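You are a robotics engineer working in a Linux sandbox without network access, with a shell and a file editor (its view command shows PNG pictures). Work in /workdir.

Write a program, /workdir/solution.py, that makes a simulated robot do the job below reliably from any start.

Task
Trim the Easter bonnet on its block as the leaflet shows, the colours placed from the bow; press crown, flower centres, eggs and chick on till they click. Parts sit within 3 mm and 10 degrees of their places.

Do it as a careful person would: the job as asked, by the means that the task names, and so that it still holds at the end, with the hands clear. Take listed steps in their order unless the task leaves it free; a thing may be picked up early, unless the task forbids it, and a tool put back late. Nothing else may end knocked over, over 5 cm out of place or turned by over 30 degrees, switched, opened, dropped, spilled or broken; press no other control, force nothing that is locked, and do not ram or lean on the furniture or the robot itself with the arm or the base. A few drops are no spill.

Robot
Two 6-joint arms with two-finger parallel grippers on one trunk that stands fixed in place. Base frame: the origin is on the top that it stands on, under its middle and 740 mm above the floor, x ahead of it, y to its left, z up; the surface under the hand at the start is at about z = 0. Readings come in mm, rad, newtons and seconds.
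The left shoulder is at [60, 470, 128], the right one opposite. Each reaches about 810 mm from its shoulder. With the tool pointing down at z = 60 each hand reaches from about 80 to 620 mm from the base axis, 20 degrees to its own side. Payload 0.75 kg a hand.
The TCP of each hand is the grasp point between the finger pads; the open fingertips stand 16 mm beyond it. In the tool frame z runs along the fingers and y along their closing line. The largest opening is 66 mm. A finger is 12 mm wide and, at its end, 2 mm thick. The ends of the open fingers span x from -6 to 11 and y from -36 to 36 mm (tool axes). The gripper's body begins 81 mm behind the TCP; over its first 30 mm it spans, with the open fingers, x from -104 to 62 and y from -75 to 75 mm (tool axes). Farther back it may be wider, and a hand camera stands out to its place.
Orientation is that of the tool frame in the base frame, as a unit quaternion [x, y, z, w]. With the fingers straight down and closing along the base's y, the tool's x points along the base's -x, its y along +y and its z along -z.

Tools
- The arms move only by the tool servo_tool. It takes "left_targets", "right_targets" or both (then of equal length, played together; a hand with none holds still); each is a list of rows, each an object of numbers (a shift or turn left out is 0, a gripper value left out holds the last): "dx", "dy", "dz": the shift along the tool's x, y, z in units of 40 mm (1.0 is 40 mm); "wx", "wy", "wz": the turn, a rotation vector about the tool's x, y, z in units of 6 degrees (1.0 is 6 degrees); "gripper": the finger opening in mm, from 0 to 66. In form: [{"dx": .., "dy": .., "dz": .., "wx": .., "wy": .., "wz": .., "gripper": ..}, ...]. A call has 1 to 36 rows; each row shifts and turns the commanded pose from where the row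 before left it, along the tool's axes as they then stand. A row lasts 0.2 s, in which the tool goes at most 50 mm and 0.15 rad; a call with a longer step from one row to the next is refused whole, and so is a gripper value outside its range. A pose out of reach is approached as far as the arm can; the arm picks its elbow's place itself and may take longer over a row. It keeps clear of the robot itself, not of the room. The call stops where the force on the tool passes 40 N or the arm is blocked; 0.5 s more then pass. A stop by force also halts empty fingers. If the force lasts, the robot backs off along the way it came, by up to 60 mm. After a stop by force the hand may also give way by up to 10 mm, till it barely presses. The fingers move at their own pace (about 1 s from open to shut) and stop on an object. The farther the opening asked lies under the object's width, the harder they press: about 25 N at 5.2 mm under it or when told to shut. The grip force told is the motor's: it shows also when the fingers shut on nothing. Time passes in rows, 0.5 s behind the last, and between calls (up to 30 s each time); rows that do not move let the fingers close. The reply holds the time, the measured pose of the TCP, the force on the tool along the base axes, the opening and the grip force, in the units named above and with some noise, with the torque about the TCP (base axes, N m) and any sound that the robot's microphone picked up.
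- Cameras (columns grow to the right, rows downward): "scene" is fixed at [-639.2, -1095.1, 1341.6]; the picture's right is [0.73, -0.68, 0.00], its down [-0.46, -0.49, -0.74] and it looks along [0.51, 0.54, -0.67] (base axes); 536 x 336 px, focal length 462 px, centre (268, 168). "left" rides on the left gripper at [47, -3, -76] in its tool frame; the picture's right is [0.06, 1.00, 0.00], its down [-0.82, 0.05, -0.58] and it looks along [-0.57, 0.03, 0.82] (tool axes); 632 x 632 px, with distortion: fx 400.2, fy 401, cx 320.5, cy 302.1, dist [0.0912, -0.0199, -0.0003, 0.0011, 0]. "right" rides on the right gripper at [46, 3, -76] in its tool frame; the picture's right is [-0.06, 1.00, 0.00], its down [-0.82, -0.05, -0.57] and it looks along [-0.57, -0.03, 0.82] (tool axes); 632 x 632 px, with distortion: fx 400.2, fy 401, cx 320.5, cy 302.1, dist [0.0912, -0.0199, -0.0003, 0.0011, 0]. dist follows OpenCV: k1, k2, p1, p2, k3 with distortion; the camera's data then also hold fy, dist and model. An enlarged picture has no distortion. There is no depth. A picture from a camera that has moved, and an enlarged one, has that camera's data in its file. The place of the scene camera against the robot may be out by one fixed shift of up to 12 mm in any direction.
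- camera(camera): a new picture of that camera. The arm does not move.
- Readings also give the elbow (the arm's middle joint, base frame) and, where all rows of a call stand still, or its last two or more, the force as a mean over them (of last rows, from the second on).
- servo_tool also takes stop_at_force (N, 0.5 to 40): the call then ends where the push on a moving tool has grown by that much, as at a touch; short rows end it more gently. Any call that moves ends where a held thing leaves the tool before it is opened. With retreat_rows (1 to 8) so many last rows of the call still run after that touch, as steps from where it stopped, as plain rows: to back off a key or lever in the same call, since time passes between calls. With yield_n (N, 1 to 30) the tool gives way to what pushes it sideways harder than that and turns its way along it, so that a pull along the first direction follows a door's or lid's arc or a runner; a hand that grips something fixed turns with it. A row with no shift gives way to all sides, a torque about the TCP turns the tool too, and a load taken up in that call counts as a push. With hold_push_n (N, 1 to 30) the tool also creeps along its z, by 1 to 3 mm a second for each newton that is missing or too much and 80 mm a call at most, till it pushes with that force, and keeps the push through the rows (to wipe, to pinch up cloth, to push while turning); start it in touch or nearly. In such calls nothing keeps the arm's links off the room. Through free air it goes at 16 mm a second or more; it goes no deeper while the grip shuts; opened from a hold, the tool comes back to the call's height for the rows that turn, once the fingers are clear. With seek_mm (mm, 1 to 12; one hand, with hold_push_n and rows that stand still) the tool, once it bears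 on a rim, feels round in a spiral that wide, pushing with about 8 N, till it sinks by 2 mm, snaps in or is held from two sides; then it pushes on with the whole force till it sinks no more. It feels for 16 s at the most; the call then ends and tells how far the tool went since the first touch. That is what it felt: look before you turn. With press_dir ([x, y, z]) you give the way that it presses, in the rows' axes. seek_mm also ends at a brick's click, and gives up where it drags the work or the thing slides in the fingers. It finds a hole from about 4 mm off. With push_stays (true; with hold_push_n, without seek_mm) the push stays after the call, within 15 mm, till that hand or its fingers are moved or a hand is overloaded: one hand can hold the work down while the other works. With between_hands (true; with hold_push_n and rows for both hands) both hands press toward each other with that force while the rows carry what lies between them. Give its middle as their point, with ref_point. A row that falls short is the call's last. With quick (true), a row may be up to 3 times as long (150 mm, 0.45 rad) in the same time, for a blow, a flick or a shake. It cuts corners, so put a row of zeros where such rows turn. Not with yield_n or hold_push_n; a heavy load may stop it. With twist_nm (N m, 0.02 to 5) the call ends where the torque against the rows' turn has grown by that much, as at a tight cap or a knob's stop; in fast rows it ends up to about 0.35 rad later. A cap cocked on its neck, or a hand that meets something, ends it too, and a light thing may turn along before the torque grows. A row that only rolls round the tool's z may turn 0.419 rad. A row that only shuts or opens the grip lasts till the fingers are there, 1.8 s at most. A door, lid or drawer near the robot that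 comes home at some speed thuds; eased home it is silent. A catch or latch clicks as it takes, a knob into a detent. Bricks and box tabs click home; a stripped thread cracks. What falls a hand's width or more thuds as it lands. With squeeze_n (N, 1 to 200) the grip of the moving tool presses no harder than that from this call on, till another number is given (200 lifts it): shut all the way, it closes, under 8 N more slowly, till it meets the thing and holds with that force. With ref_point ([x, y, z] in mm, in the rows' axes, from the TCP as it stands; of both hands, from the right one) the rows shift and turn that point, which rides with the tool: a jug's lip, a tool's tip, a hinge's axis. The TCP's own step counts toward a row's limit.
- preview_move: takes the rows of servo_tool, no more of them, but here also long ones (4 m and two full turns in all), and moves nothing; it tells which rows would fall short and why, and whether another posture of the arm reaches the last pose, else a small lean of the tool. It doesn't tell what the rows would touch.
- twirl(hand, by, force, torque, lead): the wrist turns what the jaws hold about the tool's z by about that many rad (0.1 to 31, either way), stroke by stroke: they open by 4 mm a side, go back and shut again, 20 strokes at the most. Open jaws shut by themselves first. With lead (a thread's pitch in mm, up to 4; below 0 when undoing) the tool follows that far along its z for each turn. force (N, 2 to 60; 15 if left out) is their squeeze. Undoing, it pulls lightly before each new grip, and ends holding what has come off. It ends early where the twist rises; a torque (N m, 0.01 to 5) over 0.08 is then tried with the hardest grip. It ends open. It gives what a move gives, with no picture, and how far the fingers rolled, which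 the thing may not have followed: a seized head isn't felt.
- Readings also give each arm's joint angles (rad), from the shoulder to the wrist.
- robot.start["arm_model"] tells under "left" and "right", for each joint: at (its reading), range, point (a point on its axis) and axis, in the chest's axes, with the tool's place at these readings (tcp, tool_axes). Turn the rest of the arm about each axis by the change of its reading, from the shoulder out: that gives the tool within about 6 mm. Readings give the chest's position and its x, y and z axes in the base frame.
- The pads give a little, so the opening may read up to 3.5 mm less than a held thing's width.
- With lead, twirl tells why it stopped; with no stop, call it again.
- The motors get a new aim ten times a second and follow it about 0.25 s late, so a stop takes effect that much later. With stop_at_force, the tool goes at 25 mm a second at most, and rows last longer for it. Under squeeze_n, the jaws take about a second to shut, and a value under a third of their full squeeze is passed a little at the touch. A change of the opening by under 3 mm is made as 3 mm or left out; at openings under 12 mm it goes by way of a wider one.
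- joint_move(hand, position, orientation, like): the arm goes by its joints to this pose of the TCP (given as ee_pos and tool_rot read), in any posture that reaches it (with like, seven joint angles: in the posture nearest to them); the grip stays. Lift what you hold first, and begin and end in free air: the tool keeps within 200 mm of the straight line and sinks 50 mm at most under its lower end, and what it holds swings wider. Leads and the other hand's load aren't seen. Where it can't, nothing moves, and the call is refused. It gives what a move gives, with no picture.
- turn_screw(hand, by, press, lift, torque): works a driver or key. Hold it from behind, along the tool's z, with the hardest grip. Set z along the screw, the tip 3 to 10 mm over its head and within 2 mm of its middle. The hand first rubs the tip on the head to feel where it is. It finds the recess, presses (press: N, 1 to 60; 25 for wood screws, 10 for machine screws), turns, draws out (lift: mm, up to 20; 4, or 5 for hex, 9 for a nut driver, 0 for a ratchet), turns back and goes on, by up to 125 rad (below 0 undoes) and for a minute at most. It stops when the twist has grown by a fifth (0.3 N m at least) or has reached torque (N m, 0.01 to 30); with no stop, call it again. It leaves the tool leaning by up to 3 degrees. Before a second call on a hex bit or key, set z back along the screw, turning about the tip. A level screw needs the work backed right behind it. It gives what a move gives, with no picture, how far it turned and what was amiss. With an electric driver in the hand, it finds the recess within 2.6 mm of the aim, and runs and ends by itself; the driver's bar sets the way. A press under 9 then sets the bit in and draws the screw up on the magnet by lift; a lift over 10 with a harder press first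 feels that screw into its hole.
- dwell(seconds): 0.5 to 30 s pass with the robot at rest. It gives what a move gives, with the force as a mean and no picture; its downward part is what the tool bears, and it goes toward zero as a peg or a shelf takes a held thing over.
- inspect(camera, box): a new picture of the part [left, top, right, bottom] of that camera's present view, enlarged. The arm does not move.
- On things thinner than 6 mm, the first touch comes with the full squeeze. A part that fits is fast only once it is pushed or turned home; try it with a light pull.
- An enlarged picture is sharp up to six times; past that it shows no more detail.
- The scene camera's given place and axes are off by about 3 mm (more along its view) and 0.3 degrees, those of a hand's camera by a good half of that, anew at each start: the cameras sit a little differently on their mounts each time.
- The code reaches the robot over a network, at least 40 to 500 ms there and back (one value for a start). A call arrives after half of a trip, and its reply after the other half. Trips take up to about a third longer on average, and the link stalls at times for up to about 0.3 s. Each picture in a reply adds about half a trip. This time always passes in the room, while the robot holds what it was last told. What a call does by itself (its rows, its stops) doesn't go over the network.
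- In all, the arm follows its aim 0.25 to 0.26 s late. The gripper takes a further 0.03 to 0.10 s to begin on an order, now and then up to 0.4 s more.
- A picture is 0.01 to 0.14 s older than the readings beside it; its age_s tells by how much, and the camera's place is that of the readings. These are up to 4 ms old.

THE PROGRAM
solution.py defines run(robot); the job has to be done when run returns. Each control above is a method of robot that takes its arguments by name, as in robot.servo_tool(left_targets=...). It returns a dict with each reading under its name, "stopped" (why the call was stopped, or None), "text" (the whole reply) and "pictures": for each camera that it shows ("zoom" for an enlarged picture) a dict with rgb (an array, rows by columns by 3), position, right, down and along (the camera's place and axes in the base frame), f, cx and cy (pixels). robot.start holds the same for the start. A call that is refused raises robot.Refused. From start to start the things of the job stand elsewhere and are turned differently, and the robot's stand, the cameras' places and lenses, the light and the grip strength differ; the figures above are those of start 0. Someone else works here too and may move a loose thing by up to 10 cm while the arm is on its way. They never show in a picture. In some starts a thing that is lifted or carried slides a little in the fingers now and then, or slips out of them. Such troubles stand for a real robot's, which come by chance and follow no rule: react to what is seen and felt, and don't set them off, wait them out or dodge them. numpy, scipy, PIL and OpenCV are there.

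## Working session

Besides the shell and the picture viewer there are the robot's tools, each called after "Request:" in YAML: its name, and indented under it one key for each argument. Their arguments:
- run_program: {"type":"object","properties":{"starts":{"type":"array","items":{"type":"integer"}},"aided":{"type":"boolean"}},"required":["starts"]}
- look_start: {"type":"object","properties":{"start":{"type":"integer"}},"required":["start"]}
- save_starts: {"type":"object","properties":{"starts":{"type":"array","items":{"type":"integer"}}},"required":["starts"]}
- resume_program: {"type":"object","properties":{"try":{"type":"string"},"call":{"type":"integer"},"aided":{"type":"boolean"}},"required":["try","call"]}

Start 0 reads:
time_s: 0.0
left_ee_pos: [394.7, 469.0, 202.3]
left_tool_rot: [0.0, 1.0, 0.0, -0.01]
left_force: [-0.6, -0.1, 0.3]
left_ft_torque: [0.01, -0.04, -0.03]
left_grip_width: 66.0
left_finger_force: 0.0
left_joint angles: [0.003, -0.065, 0.0, 1.735, 0.0, 1.492, 0.003]
left_elbow: [100.1, 470.0, 431.1]
right_ee_pos: [276.8, -314.4, 352.3]
right_tool_rot: [-0.001, 1.0, -0.006, -0.007]
right_force: [-0.9, 0.3, 0.3]
right_ft_torque: [-0.02, 0.01, -0.02]
right_grip_width: 66.0
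right_finger_force: 0.1
right_joint angles: [0.623, -0.213, 0.0, 1.379, -0.002, 1.995, 0.62]
right_elbow: [55.9, -473.1, 433.9]
chest position: [0.0, -0.0, 128.0]
chest axes: [[1.0, 0.0, 0.0], [0.0, 1.0, 0.0], [0.0, 0.0, 1.0]]
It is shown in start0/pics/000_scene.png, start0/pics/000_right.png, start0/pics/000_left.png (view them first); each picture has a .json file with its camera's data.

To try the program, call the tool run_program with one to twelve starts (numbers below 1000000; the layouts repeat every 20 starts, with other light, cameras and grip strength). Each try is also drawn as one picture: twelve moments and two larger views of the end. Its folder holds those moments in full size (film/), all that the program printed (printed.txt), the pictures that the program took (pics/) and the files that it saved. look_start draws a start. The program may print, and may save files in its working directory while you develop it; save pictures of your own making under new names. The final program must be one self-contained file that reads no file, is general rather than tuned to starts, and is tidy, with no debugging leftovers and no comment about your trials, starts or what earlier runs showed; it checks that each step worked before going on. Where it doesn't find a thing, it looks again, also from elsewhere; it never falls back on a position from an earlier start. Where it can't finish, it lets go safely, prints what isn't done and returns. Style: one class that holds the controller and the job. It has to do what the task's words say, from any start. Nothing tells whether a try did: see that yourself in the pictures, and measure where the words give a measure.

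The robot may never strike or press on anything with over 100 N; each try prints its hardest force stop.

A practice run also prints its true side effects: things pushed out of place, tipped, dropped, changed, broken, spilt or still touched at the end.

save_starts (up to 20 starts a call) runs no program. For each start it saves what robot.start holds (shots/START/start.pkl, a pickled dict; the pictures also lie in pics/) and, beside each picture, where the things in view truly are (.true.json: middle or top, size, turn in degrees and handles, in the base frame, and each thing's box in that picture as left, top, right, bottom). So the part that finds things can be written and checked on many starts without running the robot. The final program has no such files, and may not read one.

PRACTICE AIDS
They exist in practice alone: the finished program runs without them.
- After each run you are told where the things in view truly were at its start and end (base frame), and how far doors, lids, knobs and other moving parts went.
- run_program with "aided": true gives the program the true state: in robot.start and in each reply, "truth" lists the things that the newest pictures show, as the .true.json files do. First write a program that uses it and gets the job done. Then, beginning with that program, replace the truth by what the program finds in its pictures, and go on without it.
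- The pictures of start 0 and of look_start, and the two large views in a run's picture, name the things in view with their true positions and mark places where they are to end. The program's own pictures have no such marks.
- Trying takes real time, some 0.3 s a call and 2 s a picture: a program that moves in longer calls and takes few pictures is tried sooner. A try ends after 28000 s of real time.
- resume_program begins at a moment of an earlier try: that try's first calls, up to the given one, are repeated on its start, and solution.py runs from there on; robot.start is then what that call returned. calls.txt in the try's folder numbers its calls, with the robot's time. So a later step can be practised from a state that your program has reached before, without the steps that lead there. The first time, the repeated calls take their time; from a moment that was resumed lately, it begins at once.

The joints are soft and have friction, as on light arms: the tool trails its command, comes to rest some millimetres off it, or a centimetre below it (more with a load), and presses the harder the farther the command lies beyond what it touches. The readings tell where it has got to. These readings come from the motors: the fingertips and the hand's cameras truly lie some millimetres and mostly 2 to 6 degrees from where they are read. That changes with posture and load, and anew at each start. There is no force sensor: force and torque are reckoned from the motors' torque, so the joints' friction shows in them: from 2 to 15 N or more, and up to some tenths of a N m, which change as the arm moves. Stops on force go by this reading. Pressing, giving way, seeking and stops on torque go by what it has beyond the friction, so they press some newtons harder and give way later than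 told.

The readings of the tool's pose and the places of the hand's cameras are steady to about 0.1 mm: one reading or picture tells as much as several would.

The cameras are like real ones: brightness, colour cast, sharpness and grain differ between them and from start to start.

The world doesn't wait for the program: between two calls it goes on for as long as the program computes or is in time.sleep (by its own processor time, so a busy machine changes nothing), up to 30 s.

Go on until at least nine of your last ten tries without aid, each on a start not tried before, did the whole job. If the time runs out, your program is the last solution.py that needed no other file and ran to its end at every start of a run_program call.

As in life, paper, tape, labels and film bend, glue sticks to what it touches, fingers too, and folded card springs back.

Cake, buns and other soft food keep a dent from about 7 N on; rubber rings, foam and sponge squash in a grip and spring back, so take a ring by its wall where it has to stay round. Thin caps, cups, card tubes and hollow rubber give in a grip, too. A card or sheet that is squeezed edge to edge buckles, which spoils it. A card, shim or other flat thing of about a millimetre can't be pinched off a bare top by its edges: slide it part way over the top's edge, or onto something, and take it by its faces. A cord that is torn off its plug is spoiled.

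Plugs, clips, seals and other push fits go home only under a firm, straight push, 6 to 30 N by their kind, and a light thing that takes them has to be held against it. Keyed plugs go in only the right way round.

```bash
cd /workdir; ls -laR . | head -50; cat start0/pics/*.json; nproc; free -g; python3 -V
```

```text
.:
total 16
drwxr-xr-x  4 agent agent 4096 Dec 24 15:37 .
drwxr-xr-x 22 root  root  4096 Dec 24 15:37 ..
drwxr-xr-x  2 agent agent 4096 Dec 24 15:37 pics
drwxr-xr-x  3 agent agent 4096 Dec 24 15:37 start0

./pics:
total 8
drwxr-xr-x 2 agent agent 4096 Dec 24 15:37 .
drwxr-xr-x 4 agent agent 4096 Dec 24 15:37 ..

./start0:
total 12
drwxr-xr-x 3 agent agent 4096 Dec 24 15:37 .
drwxr-xr-x 4 agent agent 4096 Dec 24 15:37 ..
drwxr-xr-x 2 agent agent 4096 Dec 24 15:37 pics

./start0/pics:
total 1136
drwxr-xr-x 2 agent agent   4096 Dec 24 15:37 .
drwxr-xr-x 3 agent agent   4096 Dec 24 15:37 ..
-rw-r--r-- 1 agent agent    273 Jan  1  1970 000_left.json
-rw-r--r-- 1 agent agent 373092 Jan  1  1970 000_left.png
-rw-r--r-- 1 agent agent    276 Jan  1  1970 000_right.json
-rw-r--r-- 1 agent agent 503477 Jan  1  1970 000_right.png
-rw-r--r-- 1 agent agent    198 Jan  1  1970 000_scene.json
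-rw-r--r-- 1 agent agent 259242 Jan  1  1970 000_scene.png
{"position": [349.5, 466.5, 278.2], "right": [-0.0593, 0.9982, 0.0018], "down": [0.8276, 0.0481, 0.5592], "along": [0.5582, 0.0346, -0.829], "f": 400.2, "cx": 320.5, "cy": 302.1, "fy": 401.0, "dist": [0.0912, -0.0199, -0.0003, 0.0011, 0], "model": "radial", "age_s": 0.036}{"position": [232.1, -310.5, 428.7], "right": [0.0576, 0.9983, -0.0121], "down": [0.8249, -0.0408, 0.5638], "along": [0.5623, -0.0425, -0.8259], "f": 400.2, "cx": 320.5, "cy": 302.1, "fy": 401.0, "dist": [0.0912, -0.0199, -0.0003, 0.0011, 0], "model": "radial", "age_s": 0.04}{"position": [-639.2, -1095.1, 1341.6], "right": [0.7304, -0.6831, 0.0], "down": [-0.4587, -0.4904, -0.741], "along": [0.5062, 0.5412, -0.6715], "f": 461.6, "cx": 268.0, "cy": 168.0, "age_s": 0.054}2
               total        used        free      shared  buff/cache   available
Mem:               3           0           3           0           0           3
Swap:              0           0           0
Python 3.13.15
```

View /workdir/start0/pics/000_scene.png

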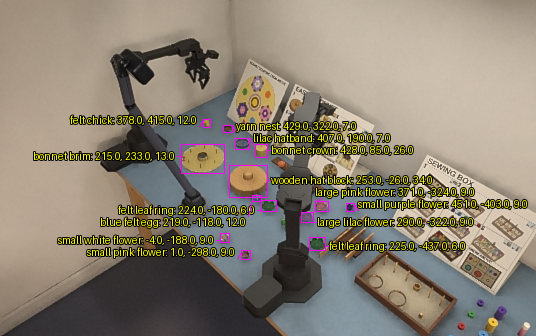

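View /workdir/start0/pics/000_right.png

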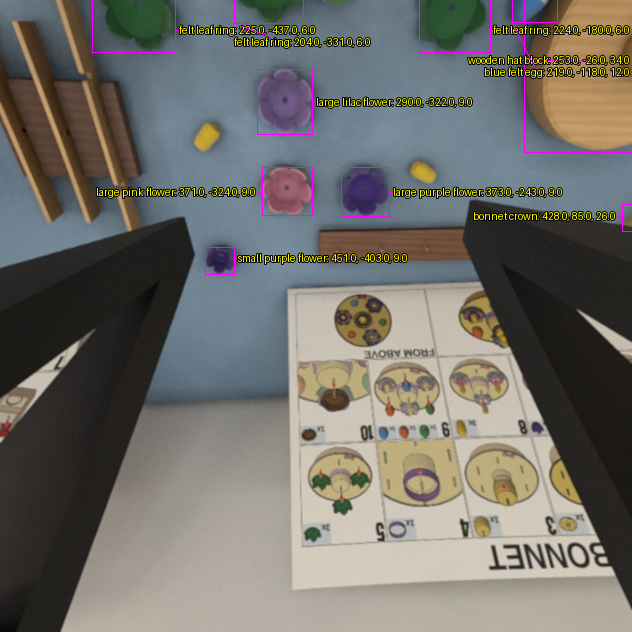

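View /workdir/start0/pics/000_left.png

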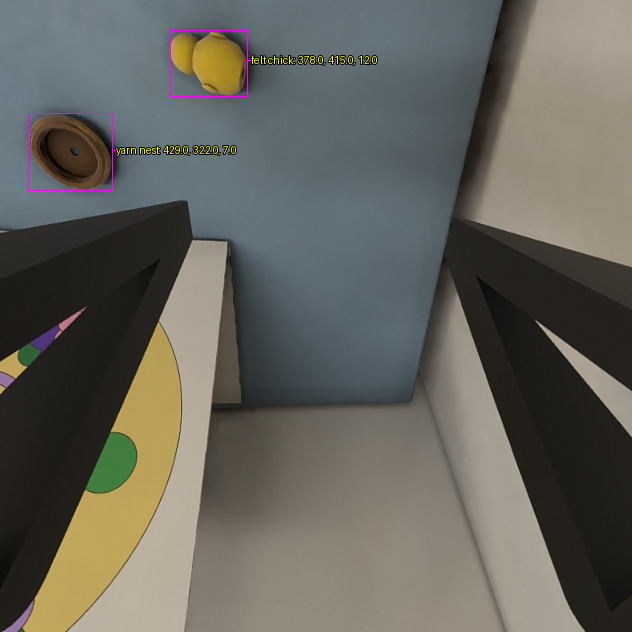

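Request:
save_starts:
  starts: [0,1,2,3,4,5,6,7,8,9,10,11,12,13,14,15,16,17,18,19]

```text
shots/0: start.pkl, pics/000_scene.true.json, pics/000_right.true.json, pics/000_left.true.json
shots/1: start.pkl, pics/000_scene.true.json, pics/000_right.true.json, pics/000_left.true.json
shots/2: start.pkl, pics/000_scene.true.json, pics/000_right.true.json, pics/000_left.true.json
shots/3: start.pkl, pics/000_scene.true.json, pics/000_right.true.json, pics/000_left.true.json
shots/4: start.pkl, pics/000_scene.true.json, pics/000_right.true.json, pics/000_left.true.json
shots/5: start.pkl, pics/000_scene.true.json, pics/000_right.true.json, pics/000_left.true.json
shots/6: start.pkl, pics/000_scene.true.json, pics/000_right.true.json, pics/000_left.true.json
shots/7: start.pkl, pics/000_scene.true.json, pics/000_right.true.json, pics/000_left.true.json
shots/8: start.pkl, pics/000_scene.true.json, pics/000_right.true.json, pics/000_left.true.json
shots/9: start.pkl, pics/000_scene.true.json, pics/000_right.true.json, pics/000_left.true.json
shots/10: start.pkl, pics/000_scene.true.json, pics/000_right.true.json, pics/000_left.true.json
shots/11: start.pkl, pics/000_scene.true.json, pics/000_right.true.json, pics/000_left.true.json
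shots/12: start.pkl, pics/000_scene.true.json, pics/000_right.true.json, pics/000_left.true.json
shots/13: start.pkl, pics/000_scene.true.json, pics/000_right.true.json, pics/000_left.true.json
shots/14: start.pkl, pics/000_scene.true.json, pics/000_right.true.json, pics/000_left.true.json
shots/15: start.pkl, pics/000_scene.true.json, pics/000_right.true.json, pics/000_left.true.json
shots/16: start.pkl, pics/000_scene.true.json, pics/000_right.true.json, pics/000_left.true.json
shots/17: start.pkl, pics/000_scene.true.json, pics/000_right.true.json, pics/000_left.true.json
shots/18: start.pkl, pics/000_scene.true.json, pics/000_right.true.json, pics/000_left.true.json
shots/19: start.pkl, pics/000_scene.true.json, pics/000_right.true.json, pics/000_left.true.json
```

Request:
look_start:
  start: 1

```text
time_s: 0.0
left_ee_pos: [394.6, 470.4, 201.8]
left_tool_rot: [0.002, 1.0, 0.001, -0.009]
left_force: [0.3, -0.4, -0.6]
left_ft_torque: [0.01, 0.03, 0.02]
left_grip_width: 66.1
left_finger_force: 0.2
left_joint angles: [0.0, -0.065, 0.0, 1.735, -0.002, 1.492, -0.005]
left_elbow: [100.2, 470.0, 431.0]
right_ee_pos: [282.4, -309.2, 355.4]
right_tool_rot: [-0.001, 1.0, -0.004, -0.007]
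right_force: [-0.1, -0.1, 0.9]
right_ft_torque: [-0.01, 0.05, 0.01]
right_grip_width: 66.1
right_finger_force: 0.1
right_joint angles: [0.625, -0.185, 0.0, 1.34, 0.002, 2.004, 0.623]
right_elbow: [62.9, -468.2, 434.2]
chest position: [0.0, 0.0, 127.9]
chest axes: [[1.0, 0.0, 0.0], [0.0, 1.0, 0.0], [0.0, 0.0, 1.0]]
pictures: runs/002_start1/pics/000_scene.png, runs/002_start1/pics/000_right.png, runs/002_start1/pics/000_left.png
```

```bash
cd /workdir; ls shots/0 shots/0/pics; cat shots/0/pics/000_scene.true.json; echo; cat shots/0/pics/000_right.true.json; echo; python3 -c "
import pickle
s=pickle.load(open('shots/0/start.pkl','rb'))
for k,v in s.items():
    if k=='pictures':
        for c,p in v.items(): print(c,{a:(b if a!='rgb' else b.shape) for a,b in p.items()})
    else: print(k,repr(v))
"; pip list 2>/dev/null
```

```text
shots/0:
pics
start.pkl

shots/0/pics:
000_left.json
000_left.png
000_left.true.json
000_right.json
000_right.png
000_right.true.json
000_scene.json
000_scene.png
000_scene.true.json
{"time_s": 0.0, "things": [{"name": "wooden hat block", "centre": [253.0, -26.0, 34.0], "size": [156.0, 156.0, 67.0], "yaw": -89.0, "tilt": 0, "foot_top_z": [0.0, 67.0], "box": [229, 165, 267, 197]}, {"name": "bonnet brim", "centre": [215.0, 233.0, 13.0], "size": [190.0, 190.0, 26.0], "yaw": -125.0, "tilt": 0, "foot_top_z": [0.0, 27.0], "box": [181, 144, 224, 173]}, {"name": "lilac hatband", "centre": [407.0, 190.0, 7.0], "size": [62.0, 62.0, 13.0], "yaw": 14.0, "tilt": 0, "foot_top_z": [0.0, 13.0], "box": [235, 138, 249, 149]}, {"name": "yarn nest", "centre": [429.0, 322.0, 7.0], "size": [45.0, 45.0, 13.0], "yaw": -105.0, "tilt": 0, "foot_top_z": [0.0, 13.0], "box": [223, 125, 232, 132]}, {"name": "felt leaf ring", "centre": [224.0, -180.0, 6.0], "size": [60.0,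 54.0, 12.0], "yaw": 130.0, "tilt": 0, "foot_top_z": [0.0, 12.0], "box": [261, 200, 276, 211]}, {"name": "large pink flower", "centre": [371.0, -324.0, 9.0], "size": [51.0, 48.0, 17.0], "yaw": 22.0, "tilt": 0, "foot_top_z": [0.0, 17.0], "box": [315, 201, 328, 211]}, {"name": "small purple flower", "centre": [451.0, -403.0, 9.0], "size": [33.0, 31.0, 17.0], "yaw": 106.0, "tilt": 0, "foot_top_z": [0.0, 17.0], "box": [346, 203, 354, 211]}, {"name": "felt leaf ring", "centre": [225.0, -437.0, 6.0], "size": [60.0, 54.0, 12.0], "yaw": -174.0, "tilt": 0, "foot_top_z": [0.0, 12.0], "box": [309, 237, 325, 250]}, {"name": "large lilac flower", "centre": [290.0, -322.0, 9.0], "size": [51.0, 48.0, 17.0], "yaw": -64.0, "tilt": 0, "foot_top_z": [0.0, 17.0], "box": [301, 212, 313, 222]}, {"name": "small white flower", "centre": [-4.0, -188.0, 9.0], "size": [33.0, 31.0, 17.0], "yaw": 127.0, "tilt": 0, "foot_top_z": [0.0, 17.0], "box": [220, 233, 229, 242]}, {"name": "felt leaf ring", "centre": [204.0, -331.0, 6.0], "size": [60.0, 54.0, 12.0], "yaw": -59.0, "tilt": 0, "foot_top_z": [0.0, 12.0]}, {"name": "large purple flower", "centre": [373.0, -243.0, 9.0], "size": [51.0, 48.0, 17.0], "yaw": 76.0, "tilt": 0, "foot_top_z": [0.0, 17.0]}, {"name": "small pink flower", "centre": [1.0, -298.0, 9.0], "size": [33.0, 31.0, 17.0], "yaw": 127.0, "tilt": 0, "foot_top_z": [0.0, 17.0], "box": [241, 250, 250, 259]}, {"name": "bonnet crown", "centre": [428.0, 85.0, 26.0], "size": [55.0, 55.0, 52.0], "yaw": -80.0, "tilt": 0, "foot_top_z": [0.0, 52.0], "box": [255, 144, 267, 157]}, {"name": "felt chick", "centre": [378.0, 415.0, 12.0], "size": [27.0, 27.0, 40.0], "yaw": -18.0, "tilt": 96, "foot_top_z": [-7.0, 31.0], "box": [203, 119, 210, 127]}, {"name": "blue felt egg", "centre": [219.0, -118.0, 12.0],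 "size": [25.0, 25.0, 33.0], "yaw": 70.0, "tilt": 98, "foot_top_z": [-8.0, 32.0], "box": [252, 195, 261, 201]}]}
{"time_s": 0.0, "things": [{"name": "wooden hat block", "centre": [253.0, -26.0, 34.0], "size": [156.0, 156.0, 67.0], "yaw": -89.0, "tilt": 0, "foot_top_z": [0.0, 67.0], "box": [524, -42, 665, 152]}, {"name": "bonnet brim", "centre": [215.0, 233.0, 13.0], "size": [190.0, 190.0, 26.0], "yaw": -125.0, "tilt": 0, "foot_top_z": [0.0, 27.0]}, {"name": "lilac hatband", "centre": [407.0, 190.0, 7.0], "size": [62.0, 62.0, 13.0], "yaw": 14.0, "tilt": 0, "foot_top_z": [0.0, 13.0]}, {"name": "yarn nest", "centre": [429.0, 322.0, 7.0], "size": [45.0, 45.0, 13.0], "yaw": -105.0, "tilt": 0, "foot_top_z": [0.0, 13.0]}, {"name": "felt leaf ring", "centre": [224.0, -180.0, 6.0], "size": [60.0, 54.0, 12.0], "yaw": 130.0, "tilt": 0, "foot_top_z": [0.0, 12.0], "box": [419, -34, 490, 52]}, {"name": "large pink flower", "centre": [371.0, -324.0, 9.0], "size": [51.0, 48.0, 17.0], "yaw": 22.0, "tilt": 0, "foot_top_z": [0.0, 17.0], "box": [262, 167, 312, 215]}, {"name": "small purple flower", "centre": [451.0, -403.0, 9.0], "size": [33.0, 31.0, 17.0], "yaw": 106.0, "tilt": 0, "foot_top_z": [0.0, 17.0], "box": [205, 247, 234, 274]}, {"name": "felt leaf ring", "centre": [225.0, -437.0, 6.0], "size": [60.0, 54.0, 12.0], "yaw": -174.0, "tilt": 0, "foot_top_z": [0.0, 12.0], "box": [92, -36, 175, 52]}, {"name": "large lilac flower", "centre": [290.0, -322.0, 9.0], "size": [51.0, 48.0, 17.0], "yaw": -64.0, "tilt": 0, "foot_top_z": [0.0, 17.0], "box": [257, 69, 312, 134]}, {"name": "small white flower", "centre": [-4.0, -188.0, 9.0], "size": [33.0, 31.0, 17.0], "yaw": 127.0, "tilt": 0, "foot_top_z": [0.0, 17.0]}, {"name": "felt leaf ring", "centre": [204.0, -331.0, 6.0], "size": [60.0, 54.0,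 12.0], "yaw": -59.0, "tilt": 0, "foot_top_z": [0.0, 12.0], "box": [234, -32, 303, 23]}, {"name": "large purple flower", "centre": [373.0, -243.0, 9.0], "size": [51.0, 48.0, 17.0], "yaw": 76.0, "tilt": 0, "foot_top_z": [0.0, 17.0], "box": [341, 167, 389, 216]}, {"name": "small pink flower", "centre": [1.0, -298.0, 9.0], "size": [33.0, 31.0, 17.0], "yaw": 127.0, "tilt": 0, "foot_top_z": [0.0, 17.0]}, {"name": "bonnet crown", "centre": [428.0, 85.0, 26.0], "size": [55.0, 55.0, 52.0], "yaw": -80.0, "tilt": 0, "foot_top_z": [0.0, 52.0], "box": [622, 204, 655, 231]}, {"name": "felt chick", "centre": [378.0, 415.0, 12.0], "size": [27.0, 27.0, 40.0], "yaw": -18.0, "tilt": 96, "foot_top_z": [-7.0, 31.0]}, {"name": "blue felt egg", "centre": [219.0, -118.0, 12.0], "size": [25.0, 25.0, 33.0], "yaw": 70.0, "tilt": 98, "foot_top_z": [-8.0, 32.0], "box": [512, -33, 557, 22]}]}
stopped None
text 'time_s: 0.0\nleft_ee_pos: [394.7, 469.0, 202.3]\nleft_tool_rot: [0.0, 1.0, 0.0, -0.01]\nleft_force: [-0.6, -0.1, 0.3]\nleft_ft_torque: [0.01, -0.04, -0.03]\nleft_grip_width: 66.0\nleft_finger_force: 0.0\nleft_joint angles: [0.003, -0.065, 0.0, 1.735, 0.0, 1.492, 0.003]\nleft_elbow: [100.1, 470.0, 431.1]\nright_ee_pos: [276.8, -314.4, 352.3]\nright_tool_rot: [-0.001, 1.0, -0.006, -0.007]\nright_force: [-0.9, 0.3, 0.3]\nright_ft_torque: [-0.02, 0.01, -0.02]\nright_grip_width: 66.0\nright_finger_force: 0.1\nright_joint angles: [0.623, -0.213, 0.0, 1.379, -0.002, 1.995, 0.62]\nright_elbow: [55.9, -473.1, 433.9]\nchest position: [0.0, -0.0, 128.0]\nchest axes: [[1.0, 0.0, 0.0], [0.0, 1.0, 0.0], [0.0, 0.0, 1.0]]'
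time_s 0.0
left_ee_pos [394.7, 469.0, 202.3]
left_tool_rot [0.0, 1.0, 0.0, -0.01]
left_force [-0.6, -0.1, 0.3]
left_ft_torque [0.01, -0.04, -0.03]
left_grip_width 66.0
left_finger_force 0.0
left_joint angles [0.003, -0.065, 0.0, 1.735, 0.0, 1.492, 0.003]
left_elbow [100.1, 470.0, 431.1]
right_ee_pos [276.8, -314.4, 352.3]
right_tool_rot [-0.001, 1.0, -0.006, -0.007]
right_force [-0.9, 0.3, 0.3]
right_ft_torque [-0.02, 0.01, -0.02]
right_grip_width 66.0
right_finger_force 0.1
right_joint angles [0.623, -0.213, 0.0, 1.379, -0.002, 1.995, 0.62]
right_elbow [55.9, -473.1, 433.9]
chest position [0.0, -0.0, 128.0]
chest axes [[1.0, 0.0, 0.0], [0.0, 1.0, 0.0], [0.0, 0.0, 1.0]]
scene {'position': array([ -639.2, -1095.1,  1341.6]), 'right': array([ 0.7304, -0.6831,  0.    ]), 'down': array([-0.4587, -0.4904, -0.741 ]), 'along': array([ 0.5062,  0.5412, -0.6715]), 'f': 461.6, 'cx': 268.0, 'cy': 168.0, 'age_s': 0.054, 'rgb': (336, 536, 3)}
right {'position': array([ 232.1, -310.5,  428.7]), 'right': array([ 0.0576,  0.9983, -0.0121]), 'down': array([ 0.8249, -0.0408,  0.5638]), 'along': array([ 0.5623, -0.0425, -0.8259]), 'f': 400.2, 'cx': 320.5, 'cy': 302.1, 'fy': 401.0, 'dist': array([ 0.0912, -0.0199, -0.0003,  0.0011,  0.    ]), 'model': 'radial', 'age_s': 0.04, 'rgb': (632, 632, 3)}
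left {'position': array([349.5, 466.5, 278.2]), 'right': array([-0.0593,  0.9982,  0.0018]), 'down': array([0.8276, 0.0481, 0.5592]), 'along': array([ 0.5582,  0.0346, -0.829 ]), 'f': 400.2, 'cx': 320.5, 'cy': 302.1, 'fy': 401.0, 'dist': array([ 0.0912, -0.0199, -0.0003,  0.0011,  0.    ]), 'model': 'radial', 'age_s': 0.036, 'rgb': (632, 632, 3)}
arm_model {'left': {'at': [0.00349, -0.06545, 0.0, 1.73398, -0.00035, 1.49243, 0.00279], 'range': [[-3.05433, 3.05433], [-1.81514, 1.22173], [0.0, 0.0], [0.03491, 3.10669], [-3.05433, 3.05433], [-1.8326, 2.19911], [-3.05433, 3.05433]], 'point': [[60.0, 470.0, -48.0], [60.0, 470.0, 0.0], [60.0, 470.0, 0.0], [99.8, 469.9, 303.3], [298.9, 469.2, 283.8], [398.4, 468.8, 274.0], [396.3, 468.8, 169.3]], 'axis': [[0.0, 0.0, -1.0], [0.0035, 1.0, 0.0], [0.0, 0.0, 0.0], [0.0035, 1.0, 0.0], [-0.9952, 0.0035, 0.0977], [0.0036, 1.0, 0.0003], [0.0194, -0.0004, 0.9998]], 'slides': [False, False, False, False, False, False, False], 'tcp': [394.6, 468.9, 74.3], 'tool_axes': [[-0.9998, 0.0, 0.0187], [0.0, 1.0, 0.0004], [-0.0187, 0.0004, -0.9998]]}, 'right': {'at': [0.62291, -0.21258, 0.0, 1.37864, -0.00105, 1.99439, 0.61942], 'range': [[-3.05433, 3.05433], [-1.81514, 1.22173], [0.0, 0.0], [0.03491, 3.10669], [-3.05433, 3.05433], [-1.8326, 2.19911], [-3.05433, 3.05433]], 'point': [[60.0, -470.0, -48.0], [60.0, -470.0, 0.0], [60.0, -470.0, 0.0], [55.9, -473.0, 305.8], [205.2, -365.7, 384.6], [279.8, -312.1, 424.0], [278.3, -313.3, 319.3]], 'axis': [[0.0, 0.0, 1.0], [-0.5834, 0.8122, 0.0], [0.0, 0.0, 0.0], [-0.5834, 0.8122, 0.0], [0.7466, 0.5362, 0.3938], [-0.583, 0.8124, -0.0009], [-0.0148, -0.0118, -0.9998]], 'slides': [False, False, False, False, False, False, False], 'tcp': [276.9, -314.5, 224.3], 'tool_axes': [[-0.9999, -0.0022, 0.014], [-0.0024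, 0.9999, -0.0117], [-0.014, -0.0118, -0.9998]]}}
```

View /workdir/runs/002_start1/pics/000_scene.png

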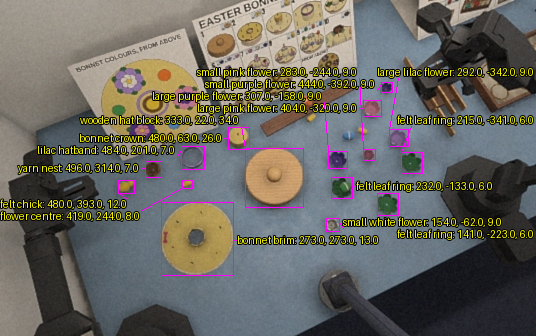

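```bash
cd /workdir; mkdir -p tmp; python3 -c "
import pickle, numpy as np, cv2
ims=[]
for i in range(20):
    s=pickle.load(open(f'shots/{i}/start.pkl','rb'))
    p=s['pictures']['scene']
    im=p['rgb'].copy(); print(i,im.shape,p['position'],p['f'], s['left_ee_pos'], s['right_ee_pos'], s['chest position'], s['pictures']['left']['f'],s['pictures']['left']['rgb'].shape, s['pictures']['left'].get('dist'),s['pictures']['left'].get('model'))
    im=cv2.resize(im,(536,336))
    cv2.putText(im,str(i),(5,25),0,0.9,(255,0,0),2)
    ims.append(im)
for k in range(2):
    sub=ims[k*10:k*10+10]+[np.zeros_like(ims[0])]*2
    m=np.vstack([np.hstack(sub[r*3:r*3+3]) for r in range(4)])
    cv2.imwrite(f'tmp/m{k}.png',m[:,:,::-1])
"
```

```text
0 (336, 536, 3) [ -639.2 -1095.1  1341.6] 461.6 [394.7, 469.0, 202.3] [276.8, -314.4, 352.3] [0.0, -0.0, 128.0] 400.2 (632, 632, 3) [ 0.0912 -0.0199 -0.0003  0.0011  0.    ] radial
1 (336, 536, 3) [  64.8  169.6 1110.1] 416.0 [394.6, 470.4, 201.8] [282.4, -309.2, 355.4] [0.0, 0.0, 127.9] 400.2 (632, 632, 3) [ 0.0912 -0.0199 -0.0003  0.0011  0.    ] radial
2 (336, 536, 3) [-83.7 507.9 924.4] 388.1 [287.2, 4.2, 222.0] [278.8, -312.6, 345.5] [0.1, -0.0, 128.0] 400.2 (632, 632, 3) [ 0.0912 -0.0199 -0.0003  0.0011  0.    ] radial
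3 (336, 536, 3) [-122.1  382.1 1439.5] 461.6 [325.1, 138.5, 251.6] [316.6, -156.1, 258.4] [-0.1, -0.0, 128.0] 400.2 (632, 632, 3) [ 0.0912 -0.0199 -0.0003  0.0011  0.    ] radial
4 (336, 536, 3) [-37.1 489.5 929.8] 346.3 [349.7, 46.4, 221.9] [295.8, -295.4, 284.6] [0.2, 0.1, 128.1] 400.2 (632, 632, 3) [ 0.0912 -0.0199 -0.0003  0.0011  0.    ] radial
5 (336, 536, 3) [  34.9  334.6 1081.3] 446.4 [320.9, 148.9, 268.4] [325.8, -132.9, 223.4] [0.1, -0.1, 128.1] 400.2 (632, 632, 3) [ 0.0912 -0.0199 -0.0003  0.0011  0.    ] radial
6 (336, 536, 3) [-193.8 -542.1 1240. ] 427.0 [341.2, 90.2, 223.2] [295.3, -194.3, 264.6] [-0.0, 0.0, 128.0] 400.2 (632, 632, 3) [ 0.0912 -0.0199 -0.0003  0.0011  0.    ] radial
7 (336, 536, 3) [ -50.9  404.8 1146.5] 375.8 [339.2, 245.1, 268.8] [347.0, -51.7, 222.0] [0.1, -0.1, 128.0] 400.2 (632, 632, 3) [ 0.0912 -0.0199 -0.0003  0.0011  0.    ] radial
8 (336, 536, 3) [  87.5  173.4 1112.2] 400.9 [358.9, 214.7, 224.1] [342.0, -81.3, 222.7] [-0.1, 0.1, 127.9] 400.2 (632, 632, 3) [ 0.0912 -0.0199 -0.0003  0.0011  0.    ] radial
9 (336, 536, 3) [-163.  -509.3  873.5] 398.2 [395.8, 468.6, 263.8] [334.9, -397.2, 270.6] [0.3, 0.2, 128.0] 400.2 (632, 632, 3) [ 0.0912 -0.0199 -0.0003  0.0011  0.    ] radial
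10 (336, 536, 3) [-135.9 -498.3 1198.4] 461.6 [303.7, 182.0, 247.2] [347.3, -50.4, 222.0] [-0.1, 0.1, 127.8] 400.2 (632, 632, 3) [ 0.0912 -0.0199 -0.0003  0.0011  0.    ] radial
11 (336, 536, 3) [  22.6  297.5 1159.7] 389.5 [322.8, 145.0, 268.8] [306.5, -175.7, 287.0] [-0.1, 0.1, 127.9] 400.2 (632, 632, 3) [ 0.0912 -0.0199 -0.0003  0.0011  0.    ] radial
12 (336, 536, 3) [ -24.5  270.5 1097.1] 439.2 [344.2, 74.7, 222.1] [323.1, -264.7, 225.6] [0.1, -0.0, 128.0] 400.2 (632, 632, 3) [ 0.0912 -0.0199 -0.0003  0.0011  0.    ] radial
13 (336, 536, 3) [  17.9  121.3 1051.9] 409.4 [395.1, 471.4, 218.3] [405.0, -388.8, 225.1] [-0.0, -0.2, 127.8] 400.2 (632, 632, 3) [ 0.0912 -0.0199 -0.0003  0.0011  0.    ] radial
14 (336, 536, 3) [   7.8  112.4 1126. ] 392.8 [340.8, 88.9, 222.7] [371.2, -269.0, 224.9] [0.1, -0.1, 127.8] 400.2 (632, 632, 3) [ 0.0912 -0.0199 -0.0003  0.0011  0.    ] radial
15 (336, 536, 3) [-92.6 478.8 972.1] 352.7 [394.8, 469.2, 202.4] [297.4, -295.0, 332.2] [-0.0, -0.0, 127.8] 400.2 (632, 632, 3) [ 0.0912 -0.0199 -0.0003  0.0011  0.    ] radial
16 (336, 536, 3) [ -97.6  242.1 1460. ] 461.6 [276.1, 222.1, 307.7] [348.7, -47.9, 222.2] [0.2, -0.1, 128.1] 400.2 (632, 632, 3) [ 0.0912 -0.0199 -0.0003  0.0011  0.    ] radial
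17 (336, 536, 3) [-555.9 -919.3 1046.3] 461.6 [328.8, 405.4, 317.6] [287.7, -0.2, 221.9] [0.1, -0.1, 127.9] 400.2 (632, 632, 3) [ 0.0912 -0.0199 -0.0003  0.0011  0.    ] radial
18 (336, 536, 3) [  89.   435.4 1103.3] 442.3 [375.2, 293.0, 249.3] [346.5, -58.4, 222.7] [-0.2, 0.0, 127.9] 400.2 (632, 632, 3) [ 0.0912 -0.0199 -0.0003  0.0011  0.    ] radial
19 (336, 536, 3) [-204.2  401.8  999. ] 386.2 [394.6, 471.4, 202.4] [301.6, -411.9, 356.4] [0.0, -0.2, 127.9] 400.2 (632, 632, 3) [ 0.0912 -0.0199 -0.0003  0.0011  0.    ] radial
```

View /workdir/tmp/m0.png

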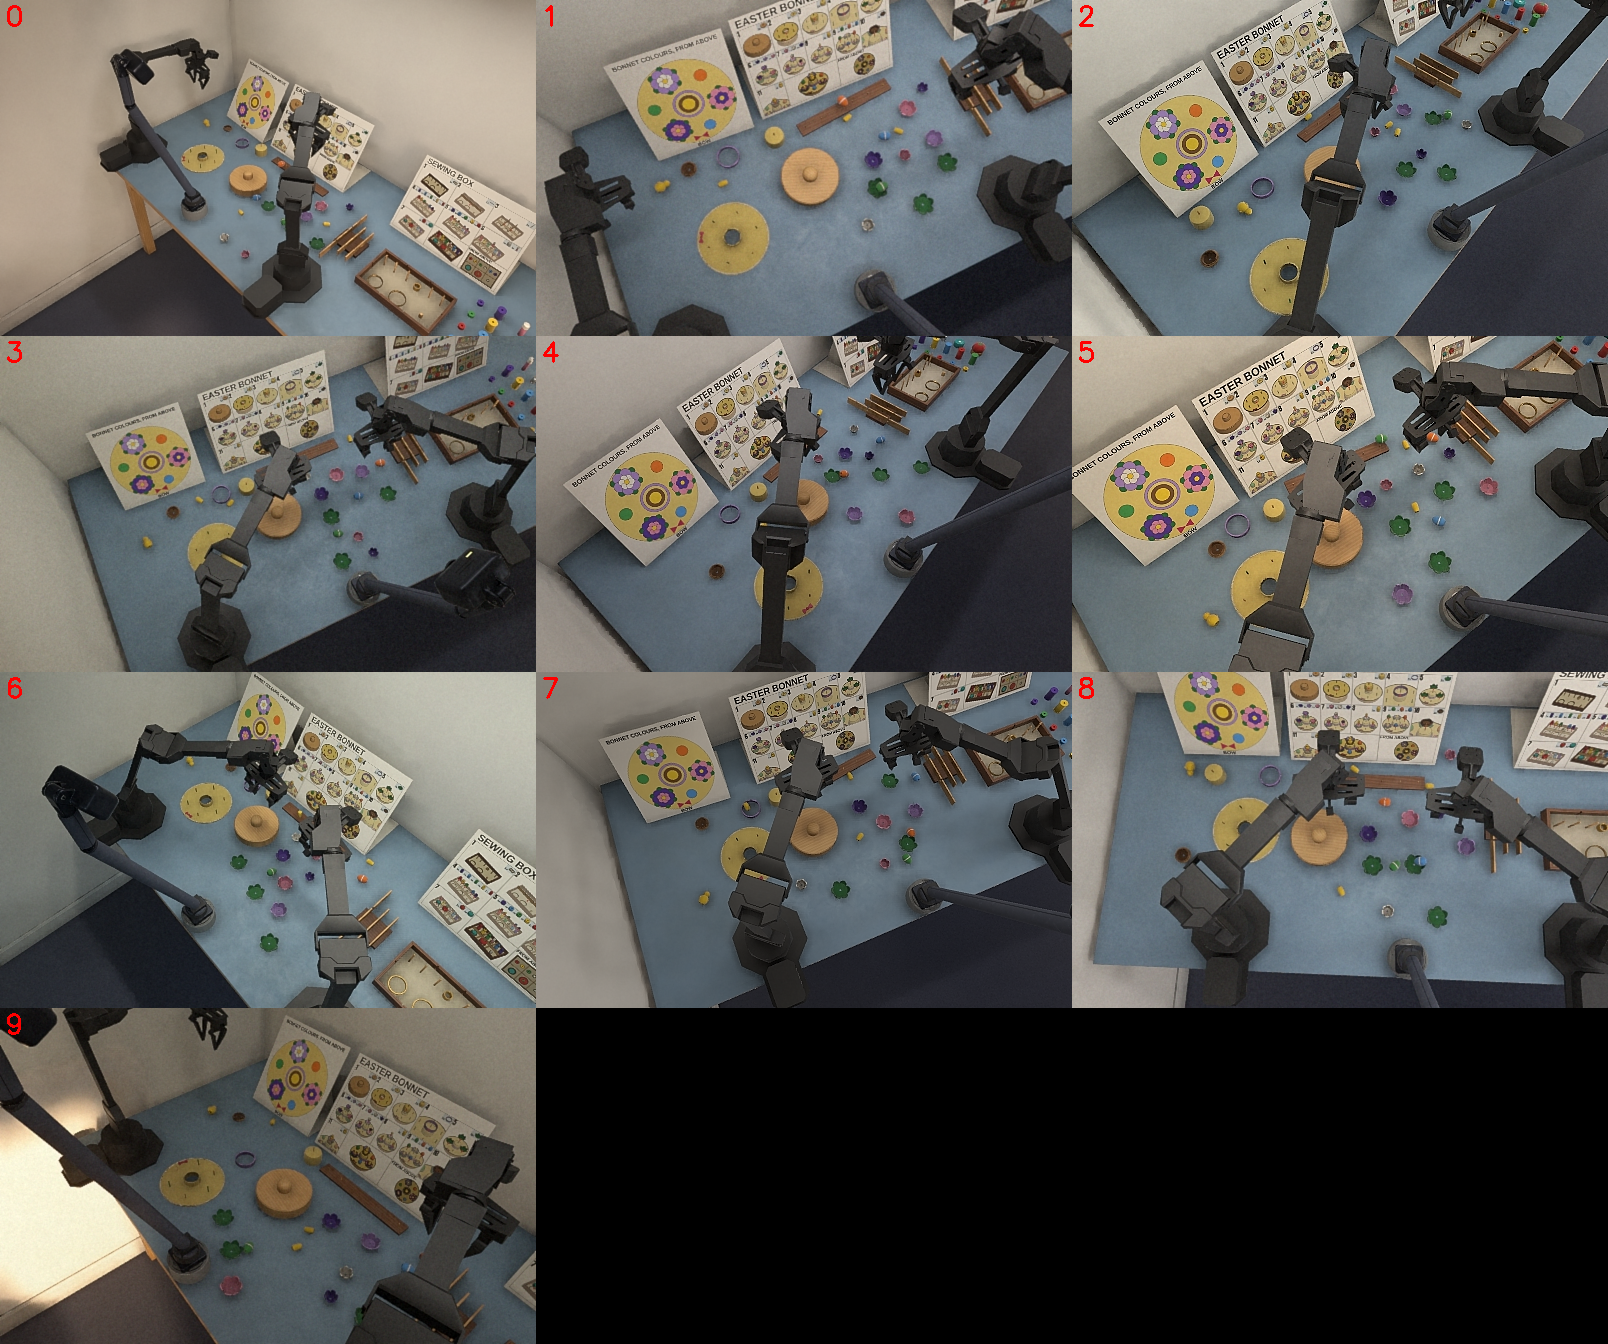

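View /workdir/tmp/m1.png

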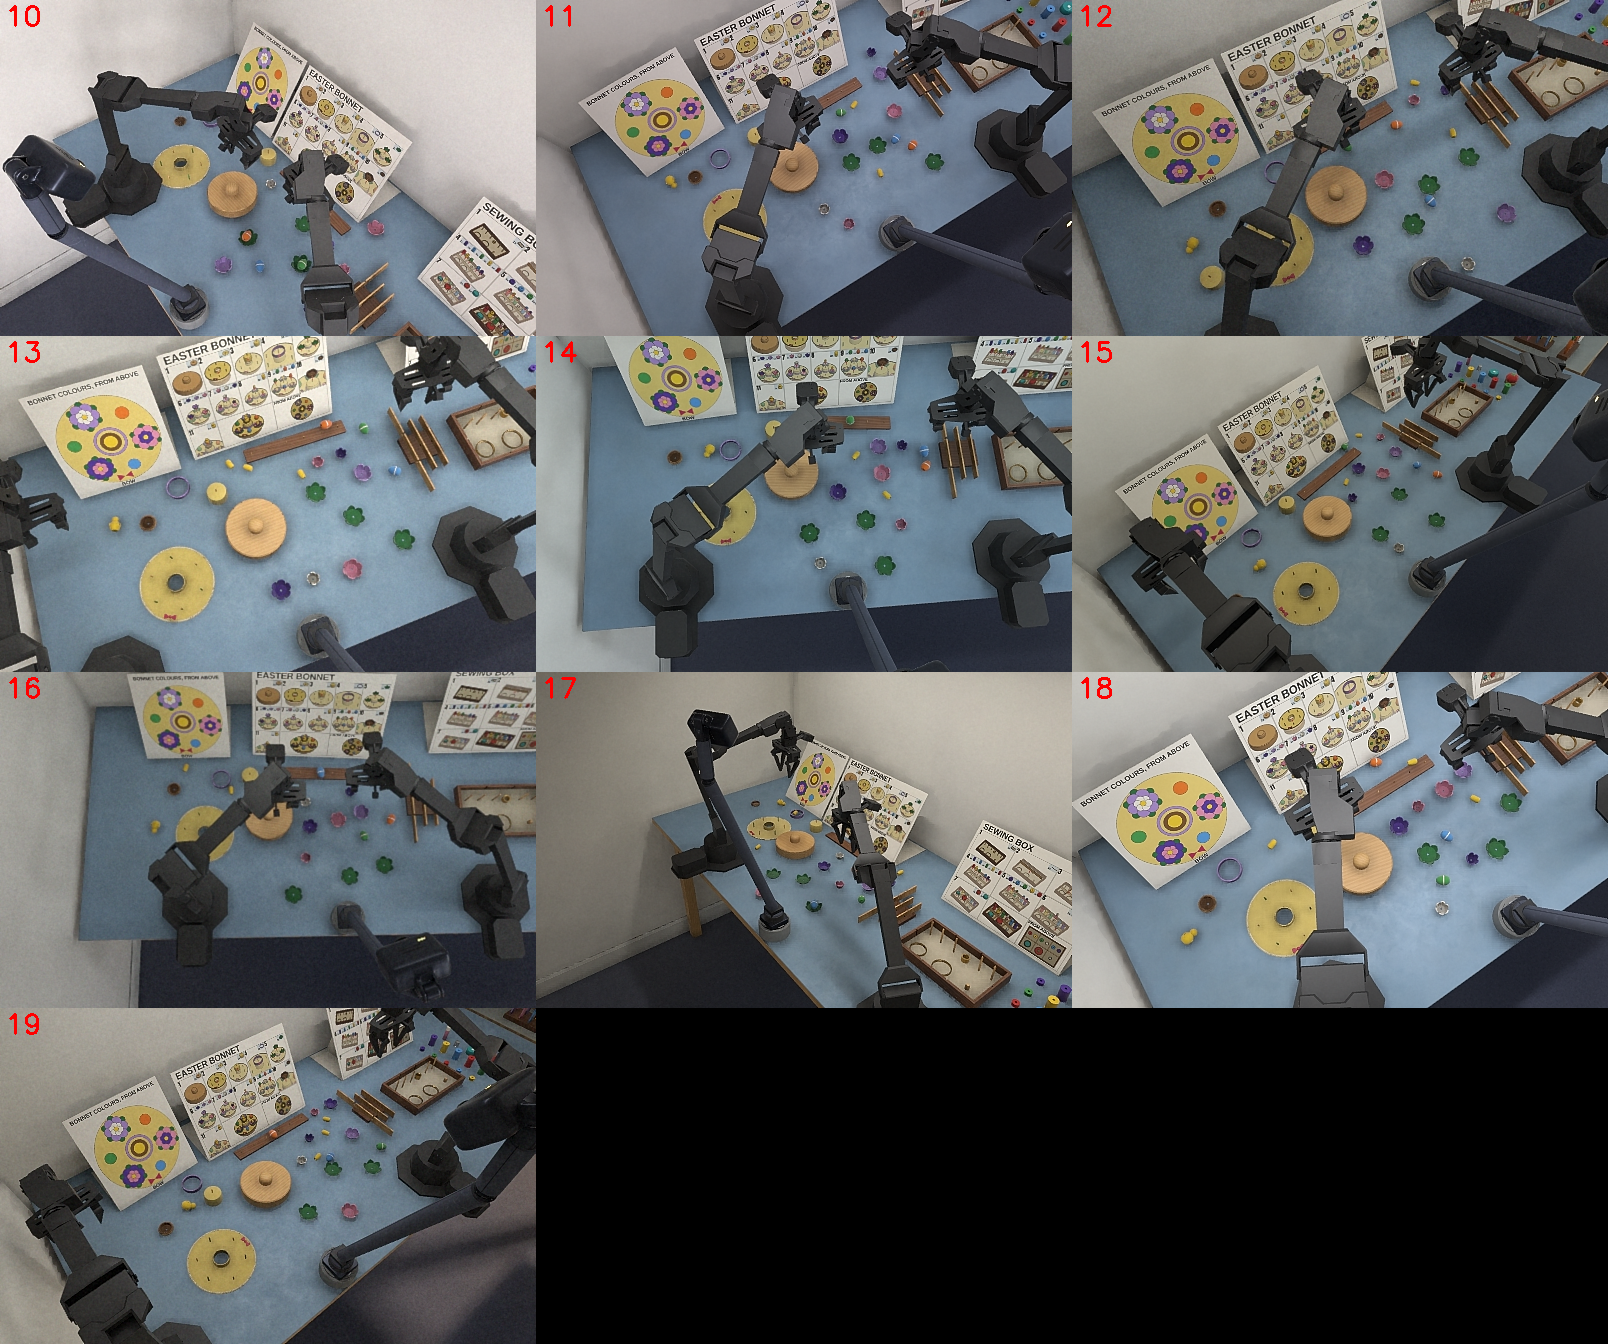

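```bash
cd /workdir; cat > solution.py <<'E'
import numpy as np, cv2, json
def run(robot):
    print(robot.start.get('truth'))
    def sv(n,r):
        for k,p in r['pictures'].items():
            print(n,k,{a:(b if a!='rgb' else b.shape) for a,b in p.items()})
            cv2.imwrite(f'x_{n}_{k}.png',p['rgb'][:,:,::-1])
    r=robot.inspect(camera='scene',box=[190,0,370,120]); sv('a',r); print(r['text'])
    r=robot.inspect(camera='scene',box=[60,25,225,165]); sv('b',r)
    r=robot.inspect(camera='scene',box=[155,195,240,280]); sv('c',r)
    r=robot.inspect(camera='scene',box=[235,135,315,215]); sv('d',r)
    r=robot.inspect(camera='scene',box=[250,70,370,150]); sv('e',r)
    r=robot.inspect(camera='scene',box=[320,80,430,240]); sv('f',r)
    r=robot.inspect(camera='scene',box=[110,120,260,200]); sv('g',r)
    r=robot.servo_tool(left_targets=[{'dz':-0.5}]); print(r['text']); print(r.keys()); sv('h',r)
    r=robot.camera(camera='left'); print(r['text']); print(r.keys()); sv('i',r)
    print(r.get('truth'))
E
```

```text
(no output)
```

Request:
run_program:
  starts: [1]
  aided: true

```text
start 1: the program ran to its end; ended at 2 s after 9 calls; force stops 0; side effects: none; picture: runs/003_start1/film.png
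truly, at the start (base frame, mm): wooden hat block middle [333.0, 22.0, 34.0], turned -109.0 degrees; bonnet brim middle [273.0, 273.0, 13.0], turned 158.0 degrees; lilac hatband middle [484.0, 201.0, 7.0], turned 101.0 degrees; yarn nest middle [496.0, 314.0, 7.0], turned 171.0 degrees; felt leaf ring middle [232.0, -133.0, 6.0], turned -94.0 degrees; large pink flower middle [404.0, -320.0, 9.0], turned -6.0 degrees; small purple flower middle [444.0, -392.0, 9.0], turned 35.0 degrees; felt leaf ring middle [215.0, -341.0, 6.0], turned -99.0 degrees; large lilac flower middle [292.0, -342.0, 9.0], turned 165.0 degrees; small white flower middle [154.0, -62.0, 9.0], turned -121.0 degrees; felt leaf ring middle [141.0, -223.0, 6.0], turned 149.0 degrees; large purple flower middle [307.0, -158.0, 9.0], turned -5.0 degrees; small pink flower middle [283.0, -244.0, 9.0], turned -179.0 degrees; bonnet crown middle [480.0, 63.0, 26.0], turned -98.0 degrees; felt chick middle [480.0, 393.0, 12.0], turned 7.0 degrees; flower centre middle [419.0, 244.0, 8.0], turned -168.0 degrees
truly, at the end (base frame, mm): wooden hat block middle [333.0, 22.0, 34.0], turned -109.0 degrees; bonnet brim middle [273.0, 273.0, 13.0], turned 158.0 degrees; lilac hatband middle [484.0, 201.0, 7.0], turned 101.0 degrees; yarn nest middle [496.0, 314.0, 7.0], turned 171.0 degrees; felt leaf ring middle [232.0, -133.0, 6.0], turned -94.0 degrees; large pink flower middle [404.0, -320.0, 9.0], turned -6.0 degrees; small purple flower middle [444.0, -392.0, 9.0], turned 35.0 degrees; felt leaf ring middle [215.0, -341.0, 6.0], turned -99.0 degrees; large lilac flower middle [292.0, -342.0, 9.0], turned 165.0 degrees; small white flower middle [154.0, -62.0, 9.0], turned -121.0 degrees; felt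 leaf ring middle [141.0, -223.0, 6.0], turned 149.0 degrees; large purple flower middle [307.0, -158.0, 9.0], turned -5.0 degrees; small pink flower middle [283.0, -244.0, 9.0], turned -179.0 degrees; bonnet crown middle [480.0, 63.0, 26.0], turned -98.0 degrees; felt chick middle [480.0, 393.0, 12.0], turned 7.0 degrees; flower centre middle [419.0, 244.0, 8.0], turned -168.0 degrees
': array([0.834, 0.044, 0.55 ]), 'along': array([ 0.549 ,  0.0325, -0.8352]), 'f': 400.2, 'cx': 320.5, 'cy': 302.1, 'fy': 401.0, 'dist': array([ 0.0912, -0.0199, -0.0003,  0.0011,  0.    ]), 'model': 'radial', 'age_s': 0.042, 'rgb': (632, 632, 3)}
[{'name': 'wooden hat block', 'centre': [333.0, 22.0, 34.0], 'size': [156.0, 156.0, 67.0], 'yaw': -109.0, 'tilt': 0, 'foot_top_z': [0.0, 67.0]}, {'name': 'bonnet brim', 'centre': [273.0, 273.0, 13.0], 'size': [190.0, 190.0, 26.0], 'yaw': 158.0, 'tilt': 0, 'foot_top_z': [0.0, 27.0]}, {'name': 'lilac hatband', 'centre': [484.0, 201.0, 7.0], 'size': [62.0, 62.0, 13.0], 'yaw': 101.0, 'tilt': 0, 'foot_top_z': [0.0, 13.0]}, {'name': 'yarn nest', 'centre': [496.0, 314.0, 7.0], 'size': [45.0, 45.0, 13.0], 'yaw': 171.0, 'tilt': 0, 'foot_top_z': [0.0, 13.0]}, {'name': 'felt leaf ring', 'centre': [232.0, -133.0, 6.0], 'size': [60.0, 54.0, 12.0], 'yaw': -94.0, 'tilt': 0, 'foot_top_z': [0.0, 12.0]}, {'name': 'large pink flower', 'centre': [404.0, -320.0, 9.0], 'size': [51.0, 48.0, 17.0], 'yaw': -6.0, 'tilt': 0, 'foot_top_z': [0.0, 17.0]}, {'name': 'small purple flower', 'centre': [444.0, -392.0, 9.0], 'size': [33.0, 31.0, 17.0], 'yaw': 35.0, 'tilt': 0, 'foot_top_z': [0.0, 17.0]}, {'name': 'felt leaf ring', 'centre': [215.0, -341.0, 6.0], 'size': [60.0, 54.0, 12.0], 'yaw': -99.0, 'tilt': 0, 'foot_top_z': [0.0, 12.0]}, {'name': 'large lilac flower', 'centre': [292.0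, -342.0, 9.0], 'size': [51.0, 48.0, 17.0], 'yaw': 165.0, 'tilt': 0, 'foot_top_z': [0.0, 17.0]}, {'name': 'small white flower', 'centre': [154.0, -62.0, 9.0], 'size': [33.0, 31.0, 17.0], 'yaw': -121.0, 'tilt': 0, 'foot_top_z': [0.0, 17.0]}, {'name': 'felt leaf ring', 'centre': [141.0, -223.0, 6.0], 'size': [60.0, 54.0, 12.0], 'yaw': 149.0, 'tilt': 0, 'foot_top_z': [0.0, 12.0]}, {'name': 'large purple flower', 'centre': [307.0, -158.0, 9.0], 'size': [51.0, 48.0, 17.0], 'yaw': -5.0, 'tilt': 0, 'foot_top_z': [0.0, 17.0]}, {'name': 'small pink flower', 'centre': [283.0, -244.0, 9.0], 'size': [33.0, 31.0, 17.0], 'yaw': -179.0, 'tilt': 0, 'foot_top_z': [0.0, 17.0]}, {'name': 'bonnet crown', 'centre': [480.0, 63.0, 26.0], 'size': [55.0, 55.0, 52.0], 'yaw': -98.0, 'tilt': 0, 'foot_top_z': [0.0, 52.0]}, {'name': 'felt chick', 'centre': [480.0, 393.0, 12.0], 'size': [27.0, 27.0, 40.0], 'yaw': 7.0, 'tilt': 97, 'foot_top_z': [-6.0, 31.0]}, {'name': 'flower centre', 'centre': [419.0, 244.0, 8.0], 'size': [16.0, 16.0, 26.0], 'yaw': -168.0, 'tilt': 87, 'foot_top_z': [-3.0, 18.0]}]
```

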